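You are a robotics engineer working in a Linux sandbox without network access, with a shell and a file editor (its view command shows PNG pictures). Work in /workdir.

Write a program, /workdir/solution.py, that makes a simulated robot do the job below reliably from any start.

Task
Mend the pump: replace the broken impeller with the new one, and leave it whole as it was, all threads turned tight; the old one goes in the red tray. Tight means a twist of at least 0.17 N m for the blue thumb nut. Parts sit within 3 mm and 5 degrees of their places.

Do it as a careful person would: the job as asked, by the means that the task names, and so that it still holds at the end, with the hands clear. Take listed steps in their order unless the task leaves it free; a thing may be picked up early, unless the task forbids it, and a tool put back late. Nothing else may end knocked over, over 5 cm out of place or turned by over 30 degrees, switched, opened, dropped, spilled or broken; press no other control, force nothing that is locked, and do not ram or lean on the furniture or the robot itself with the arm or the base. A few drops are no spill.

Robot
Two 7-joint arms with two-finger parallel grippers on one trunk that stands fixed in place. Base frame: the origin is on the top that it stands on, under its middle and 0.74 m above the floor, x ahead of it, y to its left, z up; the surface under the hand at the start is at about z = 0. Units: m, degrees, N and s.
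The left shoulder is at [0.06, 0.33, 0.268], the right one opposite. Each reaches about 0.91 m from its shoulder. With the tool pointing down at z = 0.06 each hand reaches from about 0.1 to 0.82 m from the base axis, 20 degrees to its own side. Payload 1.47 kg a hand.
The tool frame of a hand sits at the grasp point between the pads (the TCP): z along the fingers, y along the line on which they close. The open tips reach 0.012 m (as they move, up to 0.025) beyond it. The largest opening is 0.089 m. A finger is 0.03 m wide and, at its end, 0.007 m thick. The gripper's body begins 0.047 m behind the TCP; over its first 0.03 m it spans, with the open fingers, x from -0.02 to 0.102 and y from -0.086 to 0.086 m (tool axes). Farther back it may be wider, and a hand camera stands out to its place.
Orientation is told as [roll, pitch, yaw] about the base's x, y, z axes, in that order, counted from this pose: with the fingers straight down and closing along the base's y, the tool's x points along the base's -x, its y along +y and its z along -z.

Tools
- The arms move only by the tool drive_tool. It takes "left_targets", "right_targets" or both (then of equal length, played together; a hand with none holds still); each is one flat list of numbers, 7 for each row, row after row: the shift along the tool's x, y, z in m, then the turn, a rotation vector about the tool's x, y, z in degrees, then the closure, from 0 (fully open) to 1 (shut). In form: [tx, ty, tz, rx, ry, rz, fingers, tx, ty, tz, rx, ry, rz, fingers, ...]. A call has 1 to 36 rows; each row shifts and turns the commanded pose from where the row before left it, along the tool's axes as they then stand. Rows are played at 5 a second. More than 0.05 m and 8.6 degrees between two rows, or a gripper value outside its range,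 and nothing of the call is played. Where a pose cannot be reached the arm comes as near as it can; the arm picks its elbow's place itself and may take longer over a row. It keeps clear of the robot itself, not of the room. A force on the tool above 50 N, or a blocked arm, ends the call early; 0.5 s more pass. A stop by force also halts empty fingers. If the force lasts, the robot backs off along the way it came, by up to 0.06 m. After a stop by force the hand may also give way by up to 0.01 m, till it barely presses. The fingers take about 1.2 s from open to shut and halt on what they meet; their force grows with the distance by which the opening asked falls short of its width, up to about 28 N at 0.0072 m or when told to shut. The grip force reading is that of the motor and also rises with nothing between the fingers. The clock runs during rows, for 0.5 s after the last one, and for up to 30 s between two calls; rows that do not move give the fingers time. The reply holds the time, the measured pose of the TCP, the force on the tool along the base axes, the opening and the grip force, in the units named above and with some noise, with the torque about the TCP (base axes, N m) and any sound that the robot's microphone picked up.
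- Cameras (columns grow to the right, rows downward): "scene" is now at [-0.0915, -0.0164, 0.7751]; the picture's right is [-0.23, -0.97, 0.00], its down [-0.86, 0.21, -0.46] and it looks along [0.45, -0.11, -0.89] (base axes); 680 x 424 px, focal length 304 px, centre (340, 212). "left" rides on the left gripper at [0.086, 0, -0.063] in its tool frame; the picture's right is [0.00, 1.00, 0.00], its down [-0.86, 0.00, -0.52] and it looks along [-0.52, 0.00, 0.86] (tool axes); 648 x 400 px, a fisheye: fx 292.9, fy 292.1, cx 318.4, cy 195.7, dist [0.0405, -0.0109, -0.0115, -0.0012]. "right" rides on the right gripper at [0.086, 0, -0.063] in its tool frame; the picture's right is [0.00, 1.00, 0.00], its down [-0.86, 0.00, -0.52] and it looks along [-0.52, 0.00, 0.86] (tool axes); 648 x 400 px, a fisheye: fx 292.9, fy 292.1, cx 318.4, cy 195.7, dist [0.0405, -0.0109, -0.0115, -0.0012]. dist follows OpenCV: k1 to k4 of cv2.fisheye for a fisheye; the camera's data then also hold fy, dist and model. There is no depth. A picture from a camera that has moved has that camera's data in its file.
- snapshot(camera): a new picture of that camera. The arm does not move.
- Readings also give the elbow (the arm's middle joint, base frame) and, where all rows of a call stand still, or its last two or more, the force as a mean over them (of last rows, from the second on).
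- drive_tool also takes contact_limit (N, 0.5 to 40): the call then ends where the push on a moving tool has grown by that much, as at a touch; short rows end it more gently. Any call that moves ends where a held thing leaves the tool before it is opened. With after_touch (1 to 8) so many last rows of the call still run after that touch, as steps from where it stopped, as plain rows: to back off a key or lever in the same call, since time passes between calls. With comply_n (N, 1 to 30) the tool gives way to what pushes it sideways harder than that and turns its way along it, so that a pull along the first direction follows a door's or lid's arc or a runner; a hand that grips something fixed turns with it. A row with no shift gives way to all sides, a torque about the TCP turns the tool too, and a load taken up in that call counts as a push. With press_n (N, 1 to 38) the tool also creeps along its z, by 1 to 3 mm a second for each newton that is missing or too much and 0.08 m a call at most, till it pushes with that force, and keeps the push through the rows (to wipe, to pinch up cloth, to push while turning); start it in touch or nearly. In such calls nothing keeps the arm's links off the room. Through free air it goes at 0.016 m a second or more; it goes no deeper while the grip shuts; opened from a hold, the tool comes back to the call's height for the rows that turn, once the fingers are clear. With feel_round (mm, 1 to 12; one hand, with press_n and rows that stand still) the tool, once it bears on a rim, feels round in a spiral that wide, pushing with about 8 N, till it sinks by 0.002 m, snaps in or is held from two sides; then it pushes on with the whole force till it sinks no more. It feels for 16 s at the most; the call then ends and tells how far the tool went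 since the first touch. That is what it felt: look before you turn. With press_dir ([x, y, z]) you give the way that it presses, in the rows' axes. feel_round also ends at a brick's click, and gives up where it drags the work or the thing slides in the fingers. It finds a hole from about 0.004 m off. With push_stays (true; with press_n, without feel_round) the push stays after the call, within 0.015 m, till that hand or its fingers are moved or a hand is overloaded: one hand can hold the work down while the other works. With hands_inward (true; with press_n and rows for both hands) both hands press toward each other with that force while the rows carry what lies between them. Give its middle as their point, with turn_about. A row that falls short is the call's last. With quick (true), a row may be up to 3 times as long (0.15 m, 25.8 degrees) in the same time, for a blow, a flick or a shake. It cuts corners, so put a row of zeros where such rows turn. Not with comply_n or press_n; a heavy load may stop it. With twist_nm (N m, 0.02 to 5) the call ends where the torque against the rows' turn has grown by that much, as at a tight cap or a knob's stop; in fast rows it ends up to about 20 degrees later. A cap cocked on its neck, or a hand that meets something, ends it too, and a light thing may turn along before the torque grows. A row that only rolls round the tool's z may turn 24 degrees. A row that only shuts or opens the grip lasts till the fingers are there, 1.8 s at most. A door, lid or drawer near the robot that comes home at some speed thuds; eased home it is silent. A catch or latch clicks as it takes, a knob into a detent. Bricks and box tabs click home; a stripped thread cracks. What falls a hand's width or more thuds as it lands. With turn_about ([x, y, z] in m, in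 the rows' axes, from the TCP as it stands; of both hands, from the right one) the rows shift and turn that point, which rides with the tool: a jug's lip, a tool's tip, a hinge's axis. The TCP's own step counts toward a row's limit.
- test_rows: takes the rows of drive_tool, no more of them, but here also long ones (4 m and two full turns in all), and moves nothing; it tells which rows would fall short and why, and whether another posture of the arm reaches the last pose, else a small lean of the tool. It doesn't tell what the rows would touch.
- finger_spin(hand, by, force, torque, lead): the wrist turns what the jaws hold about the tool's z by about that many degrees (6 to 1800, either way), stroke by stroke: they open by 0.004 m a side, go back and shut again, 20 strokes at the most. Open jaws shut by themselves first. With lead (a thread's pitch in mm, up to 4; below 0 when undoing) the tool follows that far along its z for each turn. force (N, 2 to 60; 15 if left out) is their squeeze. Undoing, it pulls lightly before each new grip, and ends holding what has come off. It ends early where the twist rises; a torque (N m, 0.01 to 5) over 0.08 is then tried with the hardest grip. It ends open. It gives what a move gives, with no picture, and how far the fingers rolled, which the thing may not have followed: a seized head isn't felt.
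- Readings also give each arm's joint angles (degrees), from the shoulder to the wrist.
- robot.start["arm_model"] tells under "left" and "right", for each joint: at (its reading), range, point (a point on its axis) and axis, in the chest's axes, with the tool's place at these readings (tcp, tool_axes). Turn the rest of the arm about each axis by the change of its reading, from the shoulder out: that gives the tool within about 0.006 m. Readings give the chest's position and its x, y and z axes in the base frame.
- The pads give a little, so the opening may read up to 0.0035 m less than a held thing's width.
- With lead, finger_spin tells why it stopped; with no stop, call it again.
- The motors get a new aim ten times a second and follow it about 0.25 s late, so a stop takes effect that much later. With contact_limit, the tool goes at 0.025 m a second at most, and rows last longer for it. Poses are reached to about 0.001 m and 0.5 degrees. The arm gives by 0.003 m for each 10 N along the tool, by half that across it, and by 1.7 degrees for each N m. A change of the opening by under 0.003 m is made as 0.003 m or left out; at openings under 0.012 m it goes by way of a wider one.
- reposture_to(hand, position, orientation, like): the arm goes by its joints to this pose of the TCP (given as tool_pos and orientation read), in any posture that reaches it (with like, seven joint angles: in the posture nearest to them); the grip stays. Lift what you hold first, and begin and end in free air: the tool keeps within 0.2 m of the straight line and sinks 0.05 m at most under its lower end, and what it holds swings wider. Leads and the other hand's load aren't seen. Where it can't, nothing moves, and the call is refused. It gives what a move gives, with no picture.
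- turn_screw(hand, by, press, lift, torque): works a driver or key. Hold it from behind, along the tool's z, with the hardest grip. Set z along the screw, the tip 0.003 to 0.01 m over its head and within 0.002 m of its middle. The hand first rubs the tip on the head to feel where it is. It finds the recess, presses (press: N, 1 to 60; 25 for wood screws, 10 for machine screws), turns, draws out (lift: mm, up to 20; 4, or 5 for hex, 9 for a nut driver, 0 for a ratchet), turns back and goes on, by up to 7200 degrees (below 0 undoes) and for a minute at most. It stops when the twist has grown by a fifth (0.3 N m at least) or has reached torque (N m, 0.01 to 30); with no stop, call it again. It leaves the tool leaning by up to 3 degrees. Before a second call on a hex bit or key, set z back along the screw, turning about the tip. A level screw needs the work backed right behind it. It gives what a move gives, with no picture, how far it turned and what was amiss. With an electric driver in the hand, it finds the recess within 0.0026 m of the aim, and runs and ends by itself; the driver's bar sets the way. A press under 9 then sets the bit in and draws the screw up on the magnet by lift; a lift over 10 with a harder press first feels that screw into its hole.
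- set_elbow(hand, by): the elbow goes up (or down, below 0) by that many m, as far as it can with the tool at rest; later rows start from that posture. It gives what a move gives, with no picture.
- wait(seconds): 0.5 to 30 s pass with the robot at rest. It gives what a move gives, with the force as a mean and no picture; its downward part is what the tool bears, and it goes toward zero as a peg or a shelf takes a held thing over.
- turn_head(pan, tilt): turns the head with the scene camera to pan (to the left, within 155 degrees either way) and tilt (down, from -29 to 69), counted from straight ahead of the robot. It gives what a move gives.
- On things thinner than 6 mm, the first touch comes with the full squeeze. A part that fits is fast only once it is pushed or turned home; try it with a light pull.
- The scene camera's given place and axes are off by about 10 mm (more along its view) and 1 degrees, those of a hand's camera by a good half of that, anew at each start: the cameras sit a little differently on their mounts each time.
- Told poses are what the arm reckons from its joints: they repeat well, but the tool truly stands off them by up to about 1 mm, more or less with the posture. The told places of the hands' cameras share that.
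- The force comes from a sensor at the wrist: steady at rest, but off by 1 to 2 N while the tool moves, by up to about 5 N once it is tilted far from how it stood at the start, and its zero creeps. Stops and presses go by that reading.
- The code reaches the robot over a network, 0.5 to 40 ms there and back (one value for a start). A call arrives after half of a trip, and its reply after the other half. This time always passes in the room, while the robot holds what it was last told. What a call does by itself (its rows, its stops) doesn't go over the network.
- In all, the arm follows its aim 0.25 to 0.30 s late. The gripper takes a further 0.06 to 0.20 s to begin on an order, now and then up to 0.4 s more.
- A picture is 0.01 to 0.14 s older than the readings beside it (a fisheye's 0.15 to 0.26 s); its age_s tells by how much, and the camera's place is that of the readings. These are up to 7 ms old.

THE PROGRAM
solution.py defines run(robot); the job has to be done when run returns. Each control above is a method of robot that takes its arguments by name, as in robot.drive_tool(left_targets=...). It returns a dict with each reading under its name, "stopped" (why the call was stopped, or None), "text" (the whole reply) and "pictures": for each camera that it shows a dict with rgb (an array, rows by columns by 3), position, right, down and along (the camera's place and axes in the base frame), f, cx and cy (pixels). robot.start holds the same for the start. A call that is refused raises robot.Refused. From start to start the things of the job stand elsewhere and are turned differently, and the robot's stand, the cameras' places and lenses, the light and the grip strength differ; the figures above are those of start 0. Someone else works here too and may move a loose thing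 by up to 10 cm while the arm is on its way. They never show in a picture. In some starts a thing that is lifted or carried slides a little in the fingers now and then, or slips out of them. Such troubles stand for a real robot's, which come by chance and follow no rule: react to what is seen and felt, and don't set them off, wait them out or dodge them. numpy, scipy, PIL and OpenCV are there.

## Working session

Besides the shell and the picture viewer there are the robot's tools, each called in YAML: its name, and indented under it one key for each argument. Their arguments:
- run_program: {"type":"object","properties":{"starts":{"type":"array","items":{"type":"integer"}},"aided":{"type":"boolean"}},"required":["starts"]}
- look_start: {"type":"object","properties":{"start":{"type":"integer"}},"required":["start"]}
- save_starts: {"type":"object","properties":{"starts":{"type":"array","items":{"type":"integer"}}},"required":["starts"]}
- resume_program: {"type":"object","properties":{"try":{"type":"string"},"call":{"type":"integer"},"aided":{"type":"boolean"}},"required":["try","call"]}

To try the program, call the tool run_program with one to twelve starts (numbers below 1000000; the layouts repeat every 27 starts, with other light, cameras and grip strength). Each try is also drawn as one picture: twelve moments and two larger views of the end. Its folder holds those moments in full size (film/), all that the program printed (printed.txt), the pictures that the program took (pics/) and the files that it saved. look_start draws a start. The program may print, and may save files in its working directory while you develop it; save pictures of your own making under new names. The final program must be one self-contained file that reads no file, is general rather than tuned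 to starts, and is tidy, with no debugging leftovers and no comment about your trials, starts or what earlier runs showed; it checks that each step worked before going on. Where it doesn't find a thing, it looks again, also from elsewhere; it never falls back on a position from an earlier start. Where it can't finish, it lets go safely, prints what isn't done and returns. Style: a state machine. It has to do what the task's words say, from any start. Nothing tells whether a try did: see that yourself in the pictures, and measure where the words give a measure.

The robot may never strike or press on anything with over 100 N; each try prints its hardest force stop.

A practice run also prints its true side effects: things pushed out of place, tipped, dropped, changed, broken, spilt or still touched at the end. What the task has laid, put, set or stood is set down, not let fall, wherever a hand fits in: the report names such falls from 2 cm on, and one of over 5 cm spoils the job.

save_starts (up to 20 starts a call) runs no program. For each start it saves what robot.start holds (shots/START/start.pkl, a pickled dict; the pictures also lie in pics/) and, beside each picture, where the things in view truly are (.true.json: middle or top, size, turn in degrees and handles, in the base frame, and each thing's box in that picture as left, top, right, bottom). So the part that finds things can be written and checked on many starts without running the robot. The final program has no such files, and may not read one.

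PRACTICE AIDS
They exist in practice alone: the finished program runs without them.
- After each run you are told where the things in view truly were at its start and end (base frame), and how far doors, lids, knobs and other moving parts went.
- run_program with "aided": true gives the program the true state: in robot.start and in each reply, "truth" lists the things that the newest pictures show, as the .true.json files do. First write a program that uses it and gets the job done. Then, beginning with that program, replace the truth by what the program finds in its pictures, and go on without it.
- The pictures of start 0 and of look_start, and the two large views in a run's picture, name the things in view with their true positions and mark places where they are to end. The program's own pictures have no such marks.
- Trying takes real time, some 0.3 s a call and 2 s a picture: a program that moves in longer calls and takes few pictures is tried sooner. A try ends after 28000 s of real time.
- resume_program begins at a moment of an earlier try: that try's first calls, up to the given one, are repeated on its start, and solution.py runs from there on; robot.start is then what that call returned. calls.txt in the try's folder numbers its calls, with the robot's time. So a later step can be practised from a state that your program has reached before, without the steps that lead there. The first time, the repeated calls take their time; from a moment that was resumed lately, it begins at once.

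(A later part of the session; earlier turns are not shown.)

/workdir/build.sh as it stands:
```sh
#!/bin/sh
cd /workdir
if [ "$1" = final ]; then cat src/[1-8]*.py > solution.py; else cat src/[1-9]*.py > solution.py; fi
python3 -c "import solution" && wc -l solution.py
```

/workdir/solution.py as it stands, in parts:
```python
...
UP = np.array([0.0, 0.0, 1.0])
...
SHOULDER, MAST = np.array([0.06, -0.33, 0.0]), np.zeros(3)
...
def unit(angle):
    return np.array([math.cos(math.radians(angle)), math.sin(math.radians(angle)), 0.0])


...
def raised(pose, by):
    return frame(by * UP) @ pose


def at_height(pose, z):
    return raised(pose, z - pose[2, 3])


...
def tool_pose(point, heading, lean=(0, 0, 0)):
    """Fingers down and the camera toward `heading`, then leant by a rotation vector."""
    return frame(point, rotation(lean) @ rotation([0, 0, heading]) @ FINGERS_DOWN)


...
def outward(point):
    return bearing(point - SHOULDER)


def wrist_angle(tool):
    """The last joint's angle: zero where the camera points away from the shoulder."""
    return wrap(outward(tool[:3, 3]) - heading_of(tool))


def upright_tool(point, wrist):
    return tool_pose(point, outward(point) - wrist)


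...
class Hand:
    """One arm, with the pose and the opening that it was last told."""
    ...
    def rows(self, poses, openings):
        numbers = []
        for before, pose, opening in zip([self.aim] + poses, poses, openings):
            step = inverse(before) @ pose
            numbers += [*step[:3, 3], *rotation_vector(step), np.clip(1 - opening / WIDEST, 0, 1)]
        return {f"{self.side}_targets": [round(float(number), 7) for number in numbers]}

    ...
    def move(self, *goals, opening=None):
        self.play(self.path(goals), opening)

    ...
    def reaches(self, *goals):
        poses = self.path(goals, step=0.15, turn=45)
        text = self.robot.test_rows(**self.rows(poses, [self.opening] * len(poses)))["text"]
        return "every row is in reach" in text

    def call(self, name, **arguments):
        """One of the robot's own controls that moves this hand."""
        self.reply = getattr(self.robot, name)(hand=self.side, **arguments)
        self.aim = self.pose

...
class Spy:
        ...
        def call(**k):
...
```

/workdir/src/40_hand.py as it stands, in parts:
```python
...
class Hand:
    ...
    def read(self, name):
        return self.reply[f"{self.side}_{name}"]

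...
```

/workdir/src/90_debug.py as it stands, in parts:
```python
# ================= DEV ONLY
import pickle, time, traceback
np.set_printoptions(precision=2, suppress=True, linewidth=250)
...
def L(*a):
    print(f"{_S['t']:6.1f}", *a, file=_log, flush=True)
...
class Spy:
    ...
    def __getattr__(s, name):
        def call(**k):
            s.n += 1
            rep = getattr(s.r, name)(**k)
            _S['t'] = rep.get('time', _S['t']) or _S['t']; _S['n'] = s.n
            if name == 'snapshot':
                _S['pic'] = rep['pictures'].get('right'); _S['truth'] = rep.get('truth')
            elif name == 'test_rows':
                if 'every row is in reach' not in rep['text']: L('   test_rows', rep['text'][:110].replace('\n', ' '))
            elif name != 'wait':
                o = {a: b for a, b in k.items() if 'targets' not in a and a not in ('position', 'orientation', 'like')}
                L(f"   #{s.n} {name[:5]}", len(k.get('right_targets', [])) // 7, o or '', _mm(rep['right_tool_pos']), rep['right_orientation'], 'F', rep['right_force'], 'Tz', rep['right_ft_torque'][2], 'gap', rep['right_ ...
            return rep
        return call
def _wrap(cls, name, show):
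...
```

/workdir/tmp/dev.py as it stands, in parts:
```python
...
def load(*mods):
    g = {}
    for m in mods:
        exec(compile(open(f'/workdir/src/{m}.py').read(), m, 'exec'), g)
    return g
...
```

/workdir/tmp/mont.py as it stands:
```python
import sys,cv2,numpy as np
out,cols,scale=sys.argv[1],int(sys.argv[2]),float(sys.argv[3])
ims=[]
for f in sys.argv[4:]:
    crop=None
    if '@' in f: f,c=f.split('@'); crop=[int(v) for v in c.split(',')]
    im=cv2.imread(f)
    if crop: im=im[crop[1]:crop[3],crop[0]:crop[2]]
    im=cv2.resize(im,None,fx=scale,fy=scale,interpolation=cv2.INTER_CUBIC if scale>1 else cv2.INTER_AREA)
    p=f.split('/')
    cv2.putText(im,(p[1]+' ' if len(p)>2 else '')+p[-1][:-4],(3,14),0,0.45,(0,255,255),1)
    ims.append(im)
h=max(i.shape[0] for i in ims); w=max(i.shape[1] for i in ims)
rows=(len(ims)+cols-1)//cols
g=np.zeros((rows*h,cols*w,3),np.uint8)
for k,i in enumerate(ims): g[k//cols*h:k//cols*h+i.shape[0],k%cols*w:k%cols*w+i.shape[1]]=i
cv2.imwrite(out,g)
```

```bash
cd /workdir && wc -l runs/017_start*/log.txt && cut -c1-200 runs/017_start3/log.txt | sed -n '1,110p'
```

```text
  247 runs/017_start1/log.txt
  296 runs/017_start3/log.txt
  543 total
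   2.6    #1 drive 0  [380.5, -515.7, 316.5] [0.0, 0.0, 0.0] F [0.1, -0.1, 0.1] Tz 0.0 gap 0.0887 J7 139.4  
   4.7    #2 drive 7  [359.9, -329.5, 399.5] [-0.1, 0.0, 0.0] F [-0.1, -0.1, -0.1] Tz -0.01 gap 0.0887 J7 153.9  
   8.3    #3 repos 0 {'hand': 'right'} [359.7, -379.9, 379.9] [-0.1, 0.0, -179.8] F [0.2, 0.2, 0.4] Tz 0.0 gap 0.0887 J7 4.5  
   8.3 ready_arms -> SURVEY call 3
   9.9    #4 drive 5  [360.6, -380.1, 359.9] [-0.1, 0.0, -179.9] F [0.2, 0.1, 0.3] Tz 0.0 gap 0.0887 J7 4.7  
  10.9 look 0 [360.5, -380.0, 360.1] w-10 lean[0.1, 0.0]
  13.9    #7 drive 12  [360.9, -139.9, 359.9] [0.0, 0.0, 179.8] F [0.0, 0.3, 0.1] Tz -0.01 gap 0.0887 J7 32.1  
  14.9 look 1 [361.0, -140.1, 360.0] w32 lean[-0.0, -0.1]
  17.7    #10 drive 11  [301.5, 59.9, 358.8] [0.2, 0.1, -140.3] F [0.2, 0.0, 0.4] Tz 0.0 gap 0.0887 J7 17.9  
  18.8 look 2 [301.6, 59.7, 358.9] w19 lean[-0.0, -0.1]
  21.7    #13 drive 11  [142.6, -61.2, 339.6] [0.1, -0.3, -107.1] F [0.2, -0.2, 0.2] Tz -0.01 gap 0.0887 J7 -9.0  
  22.7 look 3 [142.7, -61.3, 339.6] w0 lean[-0.3, -0.0]
  26.3    #17 drive 15  [151.6, -100.4, 199.5] [-0.2, 0.0, 13.3] F [0.2, 0.1, 0.1] Tz 0.0 gap 0.0887 J7 -114.6  
  27.3 look 4 [151.5, -100.4, 199.8] w-125 lean[-0.2, -0.1]
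  29.5    #21 drive 8  [179.9, -27.0, 169.1] [0.0, 0.1, -47.3] F [-0.3, 0.2, -0.1] Tz 0.0 gap 0.0887 J7 -62.4  
  30.5 look 5 [179.6, -27.2, 169.2] w-65 lean[0.2, 0.1]
  32.7    #25 drive 8  [94.3, -47.0, 199.5] [0.1, -0.1, -107.1] F [0.0, 0.2, 0.4] Tz -0.01 gap 0.0887 J7 2.1  
  33.8 look 6 [94.5, -46.9, 199.3] w10 lean[-0.2, 0.3]
  35.0    #29 drive 3  [190.6, -76.7, 169.2] [-0.4, -0.3, -107.1] F [0.0, 0.0, 0.0] Tz -0.01 gap 0.0887 J7 -12.2  
  36.0 look 7 [190.1, -76.5, 169.4] w-10 lean[-0.2, 0.3]
  38.2    #33 drive 8  [131.7, -12.0, 169.6] [0.3, 0.0, -167.2] F [0.0, 0.1, 0.2] Tz 0.0 gap 0.0887 J7 54.6  
  39.2 look 8 [131.8, -12.3, 169.4] w64 lean[-0.3, 0.0]
  41.4    #37 drive 8  [112.5, -88.9, 200.0] [0.1, 0.3, 133.1] F [0.4, -0.4, 0.0] Tz -0.01 gap 0.0887 J7 102.8  
  42.4 look 9 [112.5, -88.5, 200.3] w125 lean[-0.3, -0.1]
  43.4    #41 drive 2  [171.4, -33.1, 169.9] [0.4, 0.0, 133.0] F [0.1, 0.2, 0.3] Tz 0.0 gap 0.0887 J7 101.0  
  44.4 look 10 [171.2, -33.5, 169.8] w116 lean[-0.1, 0.1]
  44.4 measure_pump [148.6, -63.7, 74.0] yaw-45.1 tilt0.0
  44.4 refine new impeller n3 score 0.88 [261.8, -184.7, 0.4] yaw78.2 tilt0.0 err[0.8, -0.7, -0.1] ttilt 0 tyaw -11.0
  44.4 refine new impeller n3 score 0.63 [262.4, -185.9, 0.2] yaw6.8 tilt0.0 err[1.4, -1.9, -0.3] ttilt 0 tyaw -11.0
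  44.4 refine new impeller n3 score 0.87 [261.7, -184.7, 0.4] yaw-10.3 tilt0.0 err[0.7, -0.7, -0.1] ttilt 0 tyaw -11.0
  44.4 refine new impeller n3 score 0.65 [262.8, -185.4, 0.4] yaw69.3 tilt0.0 err[1.8, -1.4, -0.1] ttilt 0 tyaw -11.0
  44.4 refine tray n3 score 0.83 [360.5, -447.2, -0.2] yaw122.3 tilt0.0 truth none
  44.4 refine tray n3 score 0.67 [360.6, -445.8, -0.1] yaw126.9 tilt0.0 truth none
  44.4 refine tray n3 score 0.51 [361.3, -446.4, -0.5] yaw110.3 tilt0.0 truth none
  44.4 refine tray n3 score 0.45 [360.1, -446.5, -0.3] yaw148.3 tilt0.0 truth none
  44.4 survey -> REMOVE_NUTS call 43
  49.5    #45 drive 1  [171.2, -33.5, 169.7] [0.1, 0.0, 133.0] F [0.1, -0.4, 0.0] Tz -0.01 gap 0.04 J7 101.0  
  51.9    #46 drive 9  [187.2, -101.3, 163.1] [0.0, 0.1, 97.1] F [0.4, 0.0, 0.1] Tz 0.0 gap 0.04 J7 123.5  
  53.6    #47 drive 6 {'contact_limit': 5.0} [187.1, -101.4, 132.5] [0.0, 0.1, 97.1] F [0.1, -0.1, 0.2] Tz 0.0 gap 0.04 J7 123.3  
  54.4    #48 drive 1  [187.2, -101.5, 132.6] [0.0, 0.1, 97.1] F [0.3, -0.1, 0.1] Tz 0.0 gap 0.04 J7 123.3  
  55.1    #49 drive 1  [186.0, -101.0, 132.8] [0.0, 0.1, 97.1] F [0.2, 0.0, 0.1] Tz 0.0 gap 0.04 J7 123.5  
  55.9    #50 drive 1  [186.1, -101.0, 132.8] [0.0, 0.1, 97.1] F [0.0, 0.0, 0.1] Tz 0.01 gap 0.04 J7 123.5  
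  56.6    #51 drive 1  [186.1, -101.0, 132.8] [0.0, 0.1, 97.1] F [0.1, 0.0, 0.0] Tz 0.0 gap 0.04 J7 123.5  
  57.4    #52 drive 1  [185.8, -101.9, 132.7] [0.0, 0.1, 97.1] F [0.0, 0.0, 0.0] Tz 0.0 gap 0.04 J7 123.4  
  59.3    #53 drive 1  [186.1, -101.8, 132.7] [0.0, 0.1, 97.1] F [0.5, -0.2, 0.2] Tz 0.0 gap 0.0249 J7 123.4  
  62.3    #54 drive 12  [185.4, -101.4, 133.8] [0.0, 0.1, 25.2] F [-0.9, 1.5, 0.2] Tz 0.01 gap 0.0249 J7 -127.0  
  63.5    #55 drive 3  [185.4, -101.4, 133.8] [0.0, 0.0, 25.1] F [1.9, 5.3, -7.2] Tz 0.03 gap 0.0249 J7 -126.9  
  67.4    #56 drive 14  [185.9, -101.7, 134.0] [-0.1, 0.1, 96.6] F [-0.1, -0.1, -0.2] Tz 0.0 gap 0.0336 J7 123.4  
  69.3    #57 drive 1  [186.0, -101.7, 133.7] [0.0, 0.1, 96.9] F [0.1, 0.0, -0.2] Tz -0.01 gap 0.0249 J7 123.1  
  72.4    #58 drive 12  [185.6, -101.4, 134.8] [0.0, -0.1, 24.9] F [-0.8, 1.4, -0.5] Tz -0.03 gap 0.0249 J7 -126.6  
  73.5    #59 drive 3  [185.6, -101.4, 134.8] [0.0, -0.1, 25.0] F [2.1, 4.6, -6.4] Tz 0.03 gap 0.0249 J7 -126.6  
  77.5    #60 drive 14  [185.6, -102.0, 135.4] [0.1, 0.2, 96.8] F [0.3, 0.0, -0.3] Tz 0.0 gap 0.0339 J7 123.3  
  79.2    #61 drive 1  [186.1, -101.6, 135.6] [0.0, 0.1, 96.8] F [0.4, 0.2, -0.3] Tz 0.0 gap 0.0241 J7 123.3  
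  82.2    #62 drive 12  [185.6, -101.3, 136.2] [0.0, 0.0, 25.1] F [0.9, 1.5, -0.4] Tz -0.03 gap 0.0241 J7 -126.9  
  83.3    #63 drive 3  [185.5, -101.3, 136.2] [0.0, -0.1, 25.1] F [1.5, 3.4, -4.9] Tz 0.01 gap 0.0241 J7 -126.9  
  87.3    #64 drive 14  [185.7, -101.8, 135.9] [0.1, 0.2, 96.5] F [-0.2, -0.1, 0.0] Tz 0.0 gap 0.0345 J7 123.2  
  89.2    #65 drive 1  [186.0, -101.7, 136.0] [0.1, 0.2, 97.1] F [0.0, 0.0, -0.1] Tz 0.0 gap 0.0249 J7 122.7  
  92.9    #66 drive 12  [185.5, -101.5, 136.9] [0.0, 0.1, 25.0] F [0.7, 0.6, -0.7] Tz -0.01 gap 0.0249 J7 -127.0  
  94.1    #67 drive 3  [185.5, -101.5, 137.0] [0.0, 0.0, 25.0] F [3.1, 4.4, -8.8] Tz -0.01 gap 0.0249 J7 -127.0  
  98.0    #68 drive 14  [185.8, -101.9, 138.6] [0.1, 0.0, 96.6] F [-0.2, 0.1, -0.5] Tz -0.01 gap 0.0339 J7 123.0  
 100.7    #69 drive 1  [186.1, -101.5, 139.0] [0.0, 0.0, 97.0] F [-0.6, -1.0, 2.6] Tz -0.01 gap 0.0244 J7 122.7  
 103.6    #70 drive 12  [185.9, -101.5, 139.7] [0.1, -0.4, 25.1] F [0.4, 2.5, 2.1] Tz -0.02 gap 0.0244 J7 -127.5  
 104.8    #71 drive 3  [185.9, -101.5, 139.7] [0.1, -0.3, 25.1] F [1.7, 3.0, -4.6] Tz 0.03 gap 0.0244 J7 -127.5  
 108.9    #72 drive 14  [185.5, -102.0, 138.6] [0.0, 0.1, 96.7] F [-0.1, -0.1, -0.1] Tz 0.0 gap 0.0336 J7 122.1  
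 110.8    #73 drive 1  [185.8, -102.1, 138.6] [0.0, 0.1, 96.8] F [0.2, -0.2, -0.1] Tz 0.0 gap 0.0249 J7 122.1  
 113.8    #74 drive 12  [185.6, -101.3, 139.6] [0.1, 0.1, 25.2] F [-2.2, 2.0, -0.2] Tz -0.03 gap 0.0249 J7 -128.5  
 114.9    #75 drive 3  [185.5, -101.4, 139.6] [0.1, 0.0, 25.1] F [1.6, 3.6, -4.5] Tz 0.02 gap 0.0249 J7 -128.3  
 119.1    #76 drive 14  [185.4, -102.1, 139.7] [0.1, 0.0, 96.7] F [0.0, 0.0, -0.3] Tz -0.01 gap 0.0336 J7 121.5  
 120.8    #77 drive 1  [186.2, -102.2, 139.8] [0.0, 0.0, 96.7] F [0.4, 0.1, -0.1] Tz 0.0 gap 0.0249 J7 121.5  
 123.7    #78 drive 12  [185.5, -101.6, 140.8] [0.0, 0.2, 25.3] F [-2.2, 1.9, 0.0] Tz 0.0 gap 0.0249 J7 -128.9  
 124.8    #79 drive 3  [185.5, -101.6, 140.8] [0.1, 0.2, 25.2] F [1.4, 3.3, -5.4] Tz 0.03 gap 0.0249 J7 -128.9  
 128.8    #80 drive 14  [185.9, -101.8, 141.0] [0.0, 0.0, 96.7] F [-0.3, 0.0, -0.3] Tz -0.01 gap 0.0339 J7 121.1  
 130.7    #81 drive 1  [186.0, -101.7, 140.9] [0.0, 0.0, 96.8] F [0.0, -0.2, 0.0] Tz 0.0 gap 0.0241 J7 121.0  
 133.7    #82 drive 12  [185.6, -101.8, 142.6] [0.1, -0.1, 24.9] F [0.0, 0.2, -0.2] Tz -0.01 gap 0.0241 J7 -128.7  
 134.8    #83 drive 3  [185.5, -101.6, 144.9] [0.0, -0.1, 24.9] F [-0.2, -0.3, -0.3] Tz -0.01 gap 0.0241 J7 -128.7  
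 134.8 take nut [-0.6, -0.0, 30.8]
 135.8    #84 drive 2 {'contact_limit': 12} [185.4, -102.1, 150.6] [0.0, -0.1, 24.9] F [-0.5, 0.2, -0.4] Tz -0.01 gap 0.0241 J7 -128.7  
 135.8 choose [287.2, -117.0, 30.8] w-72 lean[-0.0, -0.1]
 139.6    #86 drive 16  [287.5, -118.6, 48.7] [0.3, -0.2, -65.4] F [-0.2, 0.3, -0.4] Tz -0.01 gap 0.0241 J7 -65.9  
 140.3    #87 drive 1  [287.4, -118.6, 48.9] [0.3, -0.2, -65.3] F [-0.3, 0.1, -0.3] Tz -0.01 gap 0.0241 J7 -65.9  
 143.0    #88 drive 10 {'contact_limit': 3.5} [287.4, -118.7, 30.4] [0.3, -0.2, -65.3] F [0.2, -0.1, 0.3] Tz 0.0 gap 0.0241 J7 -68.0 stopped in row 10 (right hand): the force on the tool changed by as
 144.2    #89 drive 1  [287.4, -118.7, 30.3] [0.3, -0.2, -65.3] F [-0.2, -0.1, -0.1] Tz 0.0 gap 0.0403 J7 -68.0  
 144.9    #90 drive 1  [287.3, -118.2, 65.3] [0.2, -0.2, -65.2] F [0.1, 0.0, 0.1] Tz -0.01 gap 0.0403 J7 -65.0  
 144.9 release table
 144.9 remove_nuts -> REMOVE_NUTS call 90
 145.7    #92 drive 1  [287.3, -118.1, 65.2] [0.1, -0.3, -65.2] F [-0.1, 0.0, -0.2] Tz -0.01 gap 0.0403 J7 -65.0  
 151.9    #93 drive 28  [158.3, -12.0, 162.7] [0.0, 0.4, 108.8] F [0.0, -0.1, -0.2] Tz 0.0 gap 0.0403 J7 130.7  
 153.6    #94 drive 6 {'contact_limit': 5.0} [158.4, -12.9, 132.2] [0.0, 0.4, 108.8] F [-0.2, -0.4, -0.2] Tz -0.01 gap 0.0403 J7 131.3  
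 154.4    #95 drive 1  [158.6, -12.4, 132.6] [0.0, 0.3, 108.9] F [0.1, -0.2, -0.1] Tz -0.01 gap 0.0403 J7 131.3  
 155.1    #96 drive 1  [157.6, -10.9, 132.6] [0.0, 0.3, 108.9] F [-0.1, 0.0, -0.1] Tz -0.01 gap 0.0403 J7 131.6  
 155.9    #97 drive 1  [158.4, -12.4, 132.5] [0.0, 0.3, 108.9] F [-0.2, 0.1, -0.2] Tz -0.01 gap 0.0403 J7 131.3  
 156.6    #98 drive 1  [157.8, -10.9, 132.5] [0.0, 0.3, 108.9] F [-0.1, -0.1, -0.1] Tz -0.01 gap 0.0403 J7 131.5  
 157.3    #99 drive 1  [157.6, -12.2, 132.3] [0.0, 0.3, 108.9] F [0.2, -0.2, -0.3] Tz 0.0 gap 0.0403 J7 131.4  
 159.2    #100 drive 1  [158.0, -12.0, 132.4] [-0.1, 0.3, 108.8] F [0.4, 0.2, 0.3] Tz -0.01 gap 0.0249 J7 131.4  
 162.2    #101 drive 12  [157.5, -11.8, 133.1] [-0.1, 0.1, 37.0] F [-2.5, 0.0, 1.1] Tz -0.03 gap 0.0249 J7 -140.7  
 163.3    #102 drive 3  [157.5, -11.8, 133.1] [-0.2, 0.2, 37.0] F [-2.0, 5.3, -6.4] Tz -0.02 gap 0.0249 J7 -140.7  
 167.5    #103 drive 14  [157.8, -11.9, 133.2] [0.1, -0.2, 108.6] F [-0.3, 0.0, -0.2] Tz -0.01 gap 0.0339 J7 129.8  
 169.4    #104 drive 1  [157.9, -11.7, 133.3] [0.0, 0.1, 108.7] F [1.4, 1.5, -0.3] Tz -0.04 gap 0.0241 J7 130.1  
 173.1    #105 drive 12  [157.6, -11.6, 134.1] [-0.1, 0.2, 36.8] F [0.4, 0.5, -0.7] Tz 0.02 gap 0.0241 J7 -140.7  
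 174.2    #106 drive 3  [157.6, -11.6, 134.1] [-0.1, 0.2, 36.8] F [1.5, 4.4, -7.9] Tz 0.02 gap 0.0241 J7 -140.7  
 179.2    #107 drive 14  [157.8, -11.9, 135.1] [0.1, -0.2, 109.0] F [0.1, 0.1, -0.4] Tz -0.01 gap 0.0345 J7 129.8  
 181.8    #108 drive 1  [158.0, -11.9, 134.4] [0.1, -0.2, 108.9] F [0.3, 0.8, 0.1] Tz -0.01 gap 0.0249 J7 129.8  
 184.9    #109 drive 12  [157.7, -11.8, 135.2] [0.0, 0.1, 36.9] F [0.1, 1.3, -3.7] Tz -0.03 gap 0.0249 J7 -141.1  
 186.0    #110 drive 3  [157.7, -11.8, 135.2] [0.0, 0.1, 36.9] F [0.8, 3.6, -8.6] Tz -0.01 gap 0.0249 J7 -141.1  
 190.2    #111 drive 14  [157.8, -11.8, 136.8] [0.3, 0.1, 108.5] F [0.0, 0.1, -0.3] Tz -0.01 gap 0.0339 J7 129.7  
 192.9    #112 drive 1  [157.8, -12.1, 137.3] [0.1, -0.1, 108.7] F [-0.3, -0.9, 2.3] Tz 0.0 gap 0.0244 J7 129.5  
 195.8    #113 drive 12  [157.4, -11.7, 137.8] [0.1, 0.0, 36.9] F [-0.3, 0.1, 3.3] Tz -0.03 gap 0.0244 J7 -141.4  
 196.9    #114 drive 3  [157.5, -11.8, 137.9] [0.3, -0.1, 36.8] F [0.9, 3.3, -4.0] Tz 0.02 gap 0.0244 J7 -141.4  
 201.1    #115 drive 14  [157.3, -11.3, 137.0] [0.1, 0.0, 108.5] F [-0.4, 0.3, 0.0] Tz 0.0 gap 0.0336 J7 128.5  
 202.8    #116 drive 1  [157.6, -11.4, 137.1] [0.2, 0.0, 108.8] F [-0.2, 0.2, -0.1] Tz 0.02 gap 0.0249 J7 128.2  
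```

```bash
cd /workdir && cut -c1-190 runs/017_start3/log.txt | sed -n '190,275p' | grep -v "^  *File\|~~~"; echo; cut -c1-190 runs/017_start1/log.txt | tail -42 | head -22
```

```text
 359.4    #190 drive 1  [148.4, -63.4, 134.0] [0.0, -0.1, -75.0] F [0.4, 0.5, 0.0] Tz 0.0 gap 0.0496 J7 -21.3  
 360.1    #191 drive 1  [149.4, -63.9, 133.9] [0.0, -0.1, -75.0] F [0.1, 0.4, 0.1] Tz 0.0 gap 0.0496 J7 -21.5  
 360.9    #192 drive 1  [148.6, -63.6, 133.8] [0.0, -0.1, -75.0] F [0.0, 0.3, -0.4] Tz 0.0 gap 0.0496 J7 -21.3  
 362.8    #193 drive 1  [148.5, -63.6, 133.8] [0.0, -0.1, -75.0] F [0.1, 0.2, 0.2] Tz 0.0 gap 0.0325 J7 -21.3  
 362.8 take housing [-0.1, 0.0, 59.8]
 365.3    #194 drive 10 {'contact_limit': 12} [148.2, -64.2, 180.5] [0.0, 0.0, -75.0] F [0.3, 0.2, -0.9] Tz -0.01 gap 0.0325 J7 -21.6  
 365.3 choose [97.4, 167.6, 59.8] w-49 lean[-0.1, -0.1]
 368.8    #196 drive 14  [97.4, 167.8, 73.3] [0.2, -0.1, -44.8] F [-0.1, 0.3, -0.7] Tz 0.0 gap 0.0325 J7 -56.5  
 369.6    #197 drive 1  [97.6, 167.5, 73.5] [0.2, -0.1, -44.9] F [0.6, 0.1, -0.9] Tz 0.0 gap 0.0325 J7 -56.4  
 371.9    #198 drive 10 {'contact_limit': 3.5} [97.5, 168.2, 60.1] [0.1, -0.1, -44.9] F [-0.1, 0.8, 0.4] Tz -0.01 gap 0.0325 J7 -57.0 stopped in row 9 (right hand): the force on the tool cha
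 373.0    #199 drive 1  [97.5, 168.1, 60.1] [0.1, -0.1, -44.9] F [-0.1, 0.3, 0.2] Tz 0.0 gap 0.0496 J7 -57.0  
 373.8    #200 drive 1  [97.2, 166.7, 94.4] [0.1, -0.1, -44.9] F [-0.2, 0.1, -0.6] Tz 0.0 gap 0.0496 J7 -55.1  
 373.8 release table
 373.8 remove_housing -> SCRAP_OLD call 200
 374.9    #201 drive 1  [97.3, 167.5, 95.0] [0.1, -0.1, -44.9] F [-0.1, 0.5, -0.2] Tz -0.01 gap 0.0316 J7 -55.1  
 374.9 choose [148.6, -63.7, 115.6] w-33 lean[0.0, -0.0]
 378.5    #203 drive 14  [148.8, -63.8, 145.2] [0.1, -0.1, -75.2] F [0.1, 0.2, -0.2] Tz 0.0 gap 0.0316 J7 -21.3  
 380.2    #204 drive 6 {'contact_limit': 5.0} [148.6, -63.5, 115.6] [0.1, -0.1, -75.2] F [0.0, 0.6, 0.1] Tz 0.0 gap 0.0316 J7 -20.8  
 380.9    #205 drive 1  [148.5, -63.6, 115.4] [0.1, -0.1, -75.2] F [0.0, 0.5, 0.0] Tz 0.0 gap 0.0316 J7 -20.8  
 382.3    #206 drive 1  [148.5, -63.6, 115.4] [0.1, -0.1, -75.2] F [-0.1, 0.6, 0.0] Tz 0.0 gap 0.0157 J7 -20.8  
 382.3 take old impeller [-0.1, -0.0, 41.4]
 383.9    #207 drive 5 {'contact_limit': 12} [148.2, -64.1, 137.7] [0.1, -0.1, -75.2] F [-0.2, 0.5, -0.4] Tz 0.0 gap 0.0157 J7 -20.8  
 383.9 choose [360.6, -447.1, 44.4] w-36 lean[-0.1, 0.1]
 389.2    #209 drive 20  [360.2, -447.1, 84.2] [0.1, -0.1, -165.1] F [0.2, 0.5, -0.3] Tz 0.0 gap 0.0157 J7 -6.8  
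 390.3 look 11 [360.2, -446.9, 84.3] w-36 lean[-0.1, 0.1]
 390.3 refine tray n1 score 0.68 [359.9, -446.8, 0.4] yaw122.1 tilt0.0 err[-0.1, -0.8, -0.1] ttilt 0 tyaw -58.0
 391.2    #212 drive 1  [359.6, -447.3, 57.7] [0.0, -0.1, -165.2] F [-0.3, 0.3, 0.0] Tz 0.0 gap 0.0157 J7 -8.0  
 393.4    #213 drive 10 {'contact_limit': 3.5} [360.0, -447.6, 45.4] [0.1, -0.1, -165.1] F [-0.6, 0.0, 0.8] Tz 0.02 gap 0.0151 J7 -9.3 stopped in row 8 (right hand): the force on the tool ch
 394.5    #214 drive 1  [360.0, -447.6, 45.3] [0.1, -0.1, -165.1] F [0.1, 0.4, 0.0] Tz 0.0 gap 0.0316 J7 -9.3  
 395.3    #215 drive 1  [360.0, -447.9, 80.5] [0.1, 0.1, -165.1] F [0.0, 0.3, -0.3] Tz 0.0 gap 0.0316 J7 -7.7  
 395.3 release tray
 395.3 scrap_old -> FIT_NEW call 215
 396.4    #216 drive 1  [360.1, -447.9, 80.4] [0.1, 0.0, -165.1] F [0.1, 0.5, -0.2] Tz 0.0 gap 0.0577 J7 -7.7  
 396.4 choose [261.8, -184.7, 29.9] w-42 lean[0.0, -0.0]
 396.4 choose [261.8, -184.7, 79.9] w21 lean[0.0, -0.0]
 400.0    #219 drive 14  [260.9, -184.8, 79.8] [0.1, 0.1, -165.1] F [-0.1, 0.0, -0.3] Tz 0.0 gap 0.0577 J7 37.7  
 401.0 look 12 [260.9, -185.0, 79.8] w21 lean[-0.1, -0.1]
 401.0 refine new impeller n1 score 0.87 [261.1, -184.1, -0.1] yaw79.4 tilt0.0 err[0.1, -0.1, -0.6] ttilt 0 tyaw -11.0
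 404.3    #222 drive 13  [260.5, -184.2, 79.6] [0.1, 0.0, -100.7] F [0.1, 0.3, 0.0] Tz 0.0 gap 0.0577 J7 -18.9  
 405.3 look 13 [260.4, -184.2, 79.5] w-43 lean[-0.0, -0.1]
 405.3 refine new impeller n2 score 0.87 [261.1, -184.3, 0.1] yaw79.3 tilt0.0 err[0.1, -0.3, -0.4] ttilt 0 tyaw -11.0
 406.2    #225 drive 1  [260.4, -184.2, 79.5] [0.1, 0.0, -100.7] F [0.2, 0.4, -0.1] Tz 0.0 gap 0.0577 J7 -18.8  
 408.8    #226 drive 10 {'contact_limit': 5.0} [260.5, -184.6, 30.2] [0.1, 0.0, -100.7] F [0.5, 0.2, -0.1] Tz 0.0 gap 0.0577 J7 -18.8  
 409.5    #227 drive 1  [260.3, -184.8, 30.0] [0.1, 0.0, -100.7] F [0.0, 0.5, -0.3] Tz 0.0 gap 0.0577 J7 -18.7  
 410.3    #228 drive 1  [261.7, -184.0, 30.0] [0.1, 0.0, -100.7] F [0.3, 0.5, -0.6] Tz 0.0 gap 0.0577 J7 -18.9  
 411.0    #229 drive 1  [260.6, -183.8, 29.8] [0.1, 0.0, -100.7] F [0.3, 0.6, -0.1] Tz 0.01 gap 0.0577 J7 -18.7  
 411.8    #230 drive 1  [261.3, -184.8, 29.9] [0.1, 0.0, -100.7] F [0.1, 0.8, -0.2] Tz 0.0 gap 0.0577 J7 -19.0  
 412.5    #231 drive 1  [260.6, -183.7, 29.9] [0.1, 0.0, -100.7] F [0.1, 0.4, 0.0] Tz 0.0 gap 0.0577 J7 -18.8  
 413.6 look 14 [261.1, -184.3, 29.7] w-43 lean[-0.0, -0.1]
 413.6 refine new impeller n1 score 0.81 [261.4, -184.2, 0.4] yaw78.8 tilt0.0 err[0.4, -0.2, -0.1] ttilt 0 tyaw -11.0
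 415.6    #234 drive 1  [261.2, -184.3, 29.8] [0.1, 0.0, -100.7] F [0.1, 0.7, 0.0] Tz 0.0 gap 0.042 J7 -18.9  
 415.6 take new impeller [0.0, -0.0, 29.7]
 415.6 choose [148.6, -63.8, 103.7] w-63 lean[0.1, -0.1]
 418.8    #236 drive 13  [149.0, -63.5, 139.5] [0.1, 0.2, -45.3] F [0.4, 0.3, -0.2] Tz 0.01 gap 0.042 J7 -44.5  
 419.8 look 15 [148.6, -64.1, 138.7] w-63 lean[0.2, 0.1]
 419.8 refine new impeller n1 score 0.79 [148.4, -63.9, 109.4] yaw134.5 tilt0.1 err[0.3, 0.1, 0.9] ttilt 0 tyaw 45.0
 419.8 refine new impeller n1 score 0.64 [148.7, -64.3, 105.7] yaw134.6 tilt1.0 err[0.6, -0.2, -2.8] ttilt 0 tyaw 45.0
 419.8 refine new impeller n1 score 0.56 [149.1, -64.6, 103.4] yaw134.8 tilt1.2 err[0.9, -0.5, -5.1] ttilt 0 tyaw 45.0
 419.8 refine new impeller n1 score 0.50 [148.6, -64.1, 100.0] yaw135.1 tilt0.3 err[0.6, -0.1, -8.5] ttilt 0 tyaw 45.0
 419.8 check_hold [0.2, -0.1, 29.3] [ 0.  -0.2] err[0.3, 0.1, 0.9] ttilt 0 tyaw 45.0
 420.8    #239 drive 1  [148.4, -64.5, 127.1] [0.0, 0.2, -45.3] F [0.2, 0.3, 0.3] Tz 0.0 gap 0.042 J7 -44.5  
 421.6    #240 drive 1  [149.9, -63.6, 126.7] [0.0, 0.2, -44.8] F [0.0, 0.4, -0.2] Tz 0.0 gap 0.042 J7 -45.2  
 422.3    #241 drive 1  [148.9, -63.6, 126.7] [0.0, 0.2, -44.8] F [0.3, 0.2, -0.1] Tz 0.0 gap 0.042 J7 -45.0  
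 423.1    #242 drive 1  [149.0, -63.6, 126.7] [0.0, 0.2, -44.8] F [-0.2, 0.2, -0.4] Tz 0.0 gap 0.042 J7 -45.0  
 423.8    #243 drive 1  [148.5, -64.4, 126.9] [0.1, 0.2, -44.8] F [0.1, 0.3, -0.2] Tz 0.0 gap 0.042 J7 -45.0  
 427.3    #244 drive 13 {'contact_limit': 5.0} [148.8, -63.7, 104.1] [0.1, 0.2, -44.8] F [0.1, 0.5, 0.4] Tz 0.0 gap 0.042 J7 -45.4 stopped in row 13 (right hand): the force on the tool chang
 427.3 insert ok
 428.4    #245 drive 1  [148.8, -63.7, 104.0] [0.0, 0.2, -44.8] F [0.0, 0.4, -0.2] Tz 0.0 gap 0.058 J7 -45.4  
 429.2    #246 drive 1  [148.4, -64.6, 139.4] [0.2, 0.3, -44.8] F [0.0, 0.8, -0.4] Tz 0.0 gap 0.058 J7 -45.3  
 429.2 release seat
 429.2 fit_new -> FIT_HOUSING call 246
 430.1    #247 drive 1  [148.4, -64.6, 139.4] [0.2, 0.3, -44.8] F [0.2, 0.3, -0.3] Tz 0.0 gap 0.0499 J7 -45.3  
 430.1 choose [97.6, 168.1, 60.5] w-64 lean[0.0, -0.0]
 430.1 choose [97.7, 168.2, 110.5] w26 lean[0.0, -0.0]
 433.8    #250 drive 14  [97.3, 168.6, 110.3] [0.0, -0.2, -120.0] F [0.1, 0.3, -0.1] Tz 0.0 gap 0.0499 J7 18.5  
 434.8 look 16 [97.3, 168.4, 110.4] w26 lean[-0.2, 0.1]
 434.8 refine housing n1 score 0.87 [97.7, 167.8, 0.1] yaw-15.2 tilt0.1 err[-0.2, 0.6, 0.3] ttilt 0 tyaw -15.0
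 436.2    #253 drive 22  [97.5, 168.0, 180.0] [-0.1, 0.1, -120.0] F [0.2, 0.3, -0.3] Tz 0.0 gap 0.0499 J7 21.9  
 436.2 !! fit_housing: the arm falls short of its aim
 436.2 Traceback (most recent call last):
    Job(Spy(robot)).run()
    state = getattr(self, state.name.lower())()

 360.4 choose [259.8, 50.2, 115.6] w-58 lean[0.0, -0.0]
 363.4    #204 drive 11  [259.1, 50.0, 145.7] [0.1, 0.0, -60.1] F [-0.2, 0.1, -0.8] Tz 0.0 gap 0.0315 J7 -58.2  
 365.2    #205 drive 6 {'contact_limit': 5.0} [259.3, 50.4, 115.4] [0.1, -0.1, -60.1] F [0.2, 0.5, -0.5] Tz -0.01 gap 0.0315 J7 -56.1  
 365.9    #206 drive 1  [259.4, 50.4, 115.5] [0.1, 0.0, -60.1] F [0.2, 0.4, -0.5] Tz -0.01 gap 0.0315 J7 -56.1  
 366.7    #207 drive 1  [259.4, 50.4, 115.5] [0.1, 0.0, -60.1] F [0.3, 0.5, -0.3] Tz -0.01 gap 0.0315 J7 -56.1  
 367.5    #208 drive 1  [260.6, 50.3, 115.5] [0.1, 0.0, -60.1] F [0.2, 0.6, -0.4] Tz -0.01 gap 0.0315 J7 -56.2  
 368.2    #209 drive 1  [259.4, 49.7, 115.4] [0.1, 0.0, -60.1] F [0.3, 0.3, -0.3] Tz -0.01 gap 0.0315 J7 -56.3  
 369.0    #210 drive 1  [259.6, 50.6, 115.4] [0.1, -0.1, -60.1] F [0.1, 0.2, -0.7] Tz -0.01 gap 0.0315 J7 -56.1  
 370.9    #211 drive 1  [259.6, 50.7, 115.4] [0.2, 0.0, -60.1] F [0.1, 0.2, -0.6] Tz -0.01 gap 0.0157 J7 -56.1  
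 370.9 take old impeller [-0.5, -0.1, 41.4]
 372.5    #212 drive 5 {'contact_limit': 12} [259.8, 50.0, 137.6] [0.2, 0.0, -60.1] F [0.2, 0.1, -0.9] Tz -0.01 gap 0.015 J7 -57.8  
 372.5 choose [247.5, -372.6, 44.4] w-43 lean[-0.2, -0.1]
 377.9    #214 drive 20  [247.4, -373.2, 84.4] [0.4, -0.1, -150.1] F [0.2, 0.0, -0.5] Tz -0.01 gap 0.015 J7 -54.6  
 378.9 look 11 [247.5, -373.1, 84.5] w-43 lean[-0.4, -0.1]
 378.9 refine tray n1 score 0.65 [246.3, -372.8, 0.6] yaw107.1 tilt0.0 err[-0.7, 0.2, 0.1] ttilt 0 tyaw -72.0
 379.8    #217 drive 1  [247.4, -373.0, 82.0] [0.3, -0.1, -150.0] F [-0.1, 0.0, -0.6] Tz -0.01 gap 0.015 J7 -57.1  
 379.8 !! scrap_old: the arm falls short of its aim
 379.8 Traceback (most recent call last):
  File "solution.py", line 1342, in run
    Job(Spy(robot)).run()
    ~~~~~~~~~~~~~~~~~~~^^
  File "solution.py", line 1193, in run
```

```bash
cd /workdir && python3 - <<'E'
p='src/90_debug.py'; s=open(p).read()
s=s.replace("""            return rep
        return call""","""                extra = [l for l in rep['text'].split('\\n') if l.strip() and not re.match(r'(time|left_|right_|chest |head pan|truth)', l)]
                if extra and not rep['stopped']: L('      TEXT', ' | '.join(extra)[:400])
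            return rep
        return call""").replace("import pickle, time, traceback","import pickle, re, time, traceback")
open(p,'w').write(s)
E
./build.sh; sed -n '214,217p;250,253p' runs/017_start1/calls.txt; ls runs/017_start1; python3 tmp/mont.py tmp/a.png 2 0.9 $(ls runs/017_start1/film/* | tail -1) $(ls runs/017_start3/film/* | tail -1)
```

```text
1348 solution.py
214 377.9 s drive_tool
215 378.9 s wait
216 378.9 s snapshot
217 379.8 s drive_tool
calls.txt
film
film.png
log.pkl
log.txt
pics
printed.txt
solution.py
```

View /workdir/runs/017_start3/film.png

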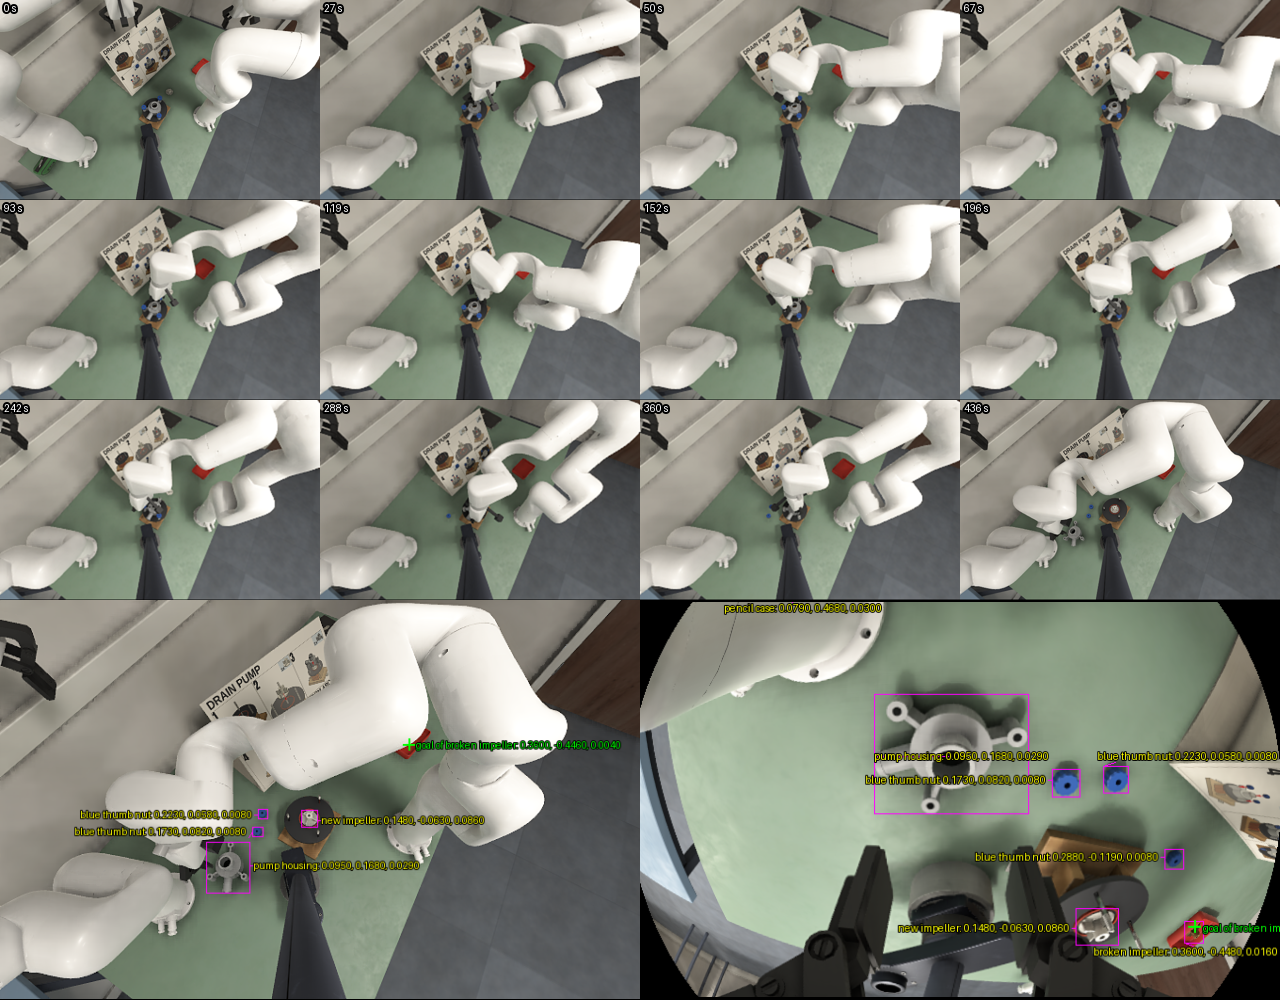

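```bash
cd /workdir && cat > probe.py <<'E'

def run(robot):
    h = Hand(robot, 'right')
    def sh(tag): print(tag, h.reply['time'], h.read('tool_pos'), h.read('orientation'), np.round(h.read('joint angles')).tolist(), h.read('elbow'), [l[:300] for l in h.reply['text'].split('\n') if l.strip() and not l.startswith(('time', 'left', 'right', 'chest', 'head', 'truth'))])
    h.opening = 0.008
    h.reply = robot.wait(seconds=0.5); h.aim = h.pose; sh('start')
    g = raised(h.aim, -0.026)
    print(robot.test_rows(**h.rows([g], [0.008]))['text'][:400])
    try: h.move(g)
    except Trouble as e: print(e)
    sh('down')
    h.call('set_elbow', by=0.3); sh('elbow')
    try: h.move(g)
    except Trouble as e: print(e)
    sh('down')
E
cat src/[1-4]*.py probe.py > solution.py
```

```text
(no output)
```

resume_program:
  try: "017_start1"
  call: 216
  aided: true

```text
start 1: the program ran to its end; ended at 382 s after 5 calls; force stops 0; side effects: pump impeller worn is still touched; picture: runs/018_start1/film.png
truly, at the start (base frame, m): new impeller middle [0.206, -0.24, 0.012], turned 46.0 degrees; pump housing middle [0.26, 0.053, 0.103], turned -90.0 degrees; blue thumb nut middle [0.26, -0.003, 0.113], turned -90.0 degrees; blue thumb nut middle [0.303, 0.081, 0.113], turned -90.0 degrees; blue thumb nut middle [0.217, 0.08, 0.113], turned -90.0 degrees; broken impeller middle [0.26, 0.05, 0.086], turned -90.0 degrees; red tray inside top [0.247, -0.373, 0.004], turned -72.0 degrees; pump leaflet middle [0.465, -0.267, 0.133], turned -93.0 degrees; red tray middle [0.247, -0.373, 0.013], turned -72.0 degrees
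truly, at the end (base frame, m): new impeller middle [0.206, -0.24, 0.012], turned 46.0 degrees; pump housing middle [0.433, 0.05, 0.029], turned -105.0 degrees; blue thumb nut middle [0.257, -0.098, 0.008], turned -31.0 degrees; blue thumb nut middle [0.373, 0.147, 0.008], turned -101.0 degrees; blue thumb nut middle [0.149, 0.149, 0.008], turned -22.0 degrees; broken impeller middle [0.247, -0.373, 0.053], turned -177.0 degrees; red tray inside top [0.247, -0.373, 0.004], turned -72.0 degrees; red tray middle [0.247, -0.373, 0.013], turned -72.0 degrees; pump leaflet middle [0.465, -0.267, 0.133], turned -93.0 degrees
start 380.0 [0.2475, -0.373, 0.0843] [0.4, -0.1, -150.0] [-24.0, -53.0, 19.0, 181.0, 19.0, 52.0, -55.0] [-0.118, -0.2311, 0.4851] []
right hand would fall short: row 1 (row 1: the arm would meet the robot's body; short by 0.024 m and 0.0 degrees; another posture of the arm reaches the last pose)
the arm falls short of its aim
down 380.8 [0.2474, -0.373, 0.0825] [0.4, -0.1, -150.0] [-27.0, -53.0, 23.0, 181.0, 23.0, 52.0, -57.0] [-0.113, -0.219, 0.4828] []
elbow 381.6 [0.2473, -0.373, 0.0825] [0.4, -0.1, -150.0] [-27.0, -53.0, 23.0, 181.0, 23.0, 52.0, -57.0] [-0.113, -0.219, 0.4828] []
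the arm falls short of its aim
down 382.4 [0.2473, -0.373, 0.0825] [0.4, -0.1, -150.0] [-27.0, -53.0, 23.0, 181.0, 23.0, 52.0, -57.0] [-0.113, -0.219, 0.4828] []
```

```bash
cd /workdir && cat > probe.py <<'E'

def run(robot):
    h = Hand(robot, 'right')
    def sh(tag): print(tag, h.reply['time'], h.read('tool_pos'), np.round(h.read('joint angles')).astype(int).tolist(), h.read('elbow'))
    h.opening = 0.008
    h.reply = robot.wait(seconds=0.5); h.aim = h.pose; sh('start')
    p = h.aim
    def tryit(g, tag):
        try: h.move(g)
        except Trouble as e: tag += ' SHORT'
        sh(tag)
    def nominal():
        g = h.aim
        angles = Rotation.from_matrix(g[:3, :3] @ tool_pose((0, 0, 0), 180)[:3, :3].T).as_euler("xyz", degrees=True)
        j = h.read('joint angles')
        h.call("reposture_to", position=g[:3, 3].tolist(), orientation=angles.tolist(), like=[outward(g[:3, 3]), j[1], 0, j[3], 0, j[5], wrist_angle(g)])
    tryit(at_height(p, 0.2), 'up')
    h.call('set_elbow', by=0.3); sh('elbow')
    tryit(at_height(p, 0.05), 'down')
    tryit(at_height(p, 0.2), 'up')
    nominal(); sh('nominal')
    tryit(at_height(p, 0.05), 'down')
    tryit(at_height(p, 0.2), 'up')
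    for b in (-20, 40, 100):
        tryit(upright_tool(SHOULDER + 0.26 * unit(b) + 0.25 * UP, 0), f'b{b}')
        if b == 40: h.call('set_elbow', by=0.3); sh('elbow')
        nominal(); sh('nominal')
        for lean in (0, 10, 20):
            print(b, lean, [r for r in (.12, .14, .16, .18, .2, .22) if h.reaches(*[tool_pose(SHOULDER + r * unit(b) + z * UP, b, lean * unit(b + 90)) for z in (0.2, 0.03)])][:1], end='; ')
        print()
    print([(j['range']) for j in robot.start.get('arm_model', {}).get('right', {}).get('joints', [])])
E
cat src/[1-4]*.py probe.py > solution.py; python3 -c "
import pickle; d=pickle.load(open('shots/0/start.pkl','rb')); print(d['arm_model']['right'])"
```

```text
{'at': [74.21, -41.86, -42.84, 126.73, -27.06, 86.93, -138.86], 'range': [[-175.0, 175.0], [-116.0, 118.0], [-175.0, 175.0], [-3.0, 181.0], [-175.0, 175.0], [-95.0, 178.0], [-175.0, 175.0]], 'point': [[0.06, -0.33, 0.0], [0.06, -0.33, 0.0], [0.0068, -0.5181, 0.2183], [0.049, -0.5003, 0.2439], [0.3325, -0.2994, 0.2947], [0.3325, -0.2994, 0.2947], [0.3898, -0.2494, 0.1977]], 'axis': [[0.0, 0.0, 1.0], [-0.9623, 0.2721, 0.0], [-0.1816, -0.6421, 0.7448], [-0.5678, 0.6868, 0.4537], [0.7521, 0.6569, -0.0532], [-0.6579, 0.7531, -0.0007], [0.0007, -0.0003, -1.0]], 'slides': [False, False, False, False, False, False, False], 'tcp': [0.3899, -0.2494, 0.0479], 'tool_axes': [[-1.0, 0.0, -0.0007], [0.0, 1.0, -0.0003], [0.0007, -0.0003, -1.0]]}
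```

resume_program:
  try: "017_start1"
  call: 216
  aided: true

```text
start 1: the program ran to its end; ended at 408 s after 69 calls; force stops 0; side effects: pump impeller worn is still touched; picture: runs/019_start1/film.png
truly, at the start (base frame, m): new impeller middle [0.206, -0.24, 0.012], turned 46.0 degrees; pump housing middle [0.26, 0.053, 0.103], turned -90.0 degrees; blue thumb nut middle [0.26, -0.003, 0.113], turned -90.0 degrees; blue thumb nut middle [0.303, 0.081, 0.113], turned -90.0 degrees; blue thumb nut middle [0.217, 0.08, 0.113], turned -90.0 degrees; broken impeller middle [0.26, 0.05, 0.086], turned -90.0 degrees; red tray inside top [0.247, -0.373, 0.004], turned -72.0 degrees; pump leaflet middle [0.465, -0.267, 0.133], turned -93.0 degrees; red tray middle [0.247, -0.373, 0.013], turned -72.0 degrees
truly, at the end (base frame, m): new impeller middle [0.206, -0.24, 0.012], turned 46.0 degrees; pump housing middle [0.433, 0.05, 0.029], turned -105.0 degrees; blue thumb nut middle [0.257, -0.098, 0.008], turned -31.0 degrees; blue thumb nut middle [0.373, 0.147, 0.008], turned -101.0 degrees; blue thumb nut middle [0.149, 0.149, 0.008], turned -22.0 degrees; broken impeller middle [0.015, -0.074, 0.221], turned -106.0 degrees; red tray inside top [0.247, -0.373, 0.004], turned -72.0 degrees; red tray middle [0.247, -0.373, 0.013], turned -72.0 degrees
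start 380.0 [0.2475, -0.3731, 0.0845] [-24, -53, 19, 181, 19, 52, -55] [-0.1178, -0.231, 0.4849]
up 381.1 [0.2469, -0.3735, 0.2003] [-28, -64, 13, 166, 12, 78, -55] [-0.146, -0.205, 0.442]
elbow 382.1 [0.2473, -0.373, 0.2003] [-20, -63, 6, 166, 5, 77, -48] [-0.1609, -0.2429, 0.4481]
down 384.5 [0.2469, -0.373, 0.0496] [33, -74, -72, 178, -72, 74, 2] [-0.1441, -0.5241, 0.3649]
up 385.9 [0.2467, -0.3733, 0.2001] [42, -82, -38, 162, -38, 96, 1] [-0.1298, -0.5439, 0.3499]
nominal 388.1 [0.2472, -0.3729, 0.1996] [-31, -64, 15, 165, 13, 78, -57] [-0.1421, -0.195, 0.44]
down 390.6 [0.2484, -0.3729, 0.0502] [34, -75, -73, 178, -72, 76, 2] [-0.1419, -0.5281, 0.36]
up 392.0 [0.2474, -0.3735, 0.2004] [43, -82, -38, 162, -39, 96, 2] [-0.126, -0.548, 0.3479]
b-20 394.0 [0.3046, -0.4197, 0.2501] [36, -61, -39, 148, -34, 88, 36] [-0.1121, -0.4969, 0.4441]
nominal 396.1 [0.3042, -0.4192, 0.2499] [-33, -45, 10, 150, 7, 75, -7] [-0.0778, -0.2301, 0.5119]
-20 0 [0.18]; -20 10 [0.14]; -20 20 [0.12]; 
b40 399.5 [0.2589, -0.1631, 0.2511] [2, -52, 28, 149, 23, 80, -24] [-0.1429, -0.3103, 0.4839]
elbow 400.7 [0.2592, -0.1632, 0.2509] [28, -45, 9, 150, 7, 75, -8] [-0.0959, -0.403, 0.5111]
nominal 402.5 [0.259, -0.1634, 0.2515] [40, -45, 0, 150, 0, 74, 0] [-0.0701, -0.4391, 0.513]
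40 0 [0.18]; 40 10 [0.14]; 40 20 [0.12]; 
b100 405.9 [0.0159, -0.0737, 0.2498] [72, -48, 21, 149, 16, 77, -17] [-0.0141, -0.4989, 0.5012]
nominal 407.9 [0.0146, -0.0738, 0.2502] [97, -44, 2, 150, 2, 74, -1] [0.079, -0.495, 0.515]
100 0 [0.18]; 100 10 [0.14]; 100 20 [0.12]; 
[]
```

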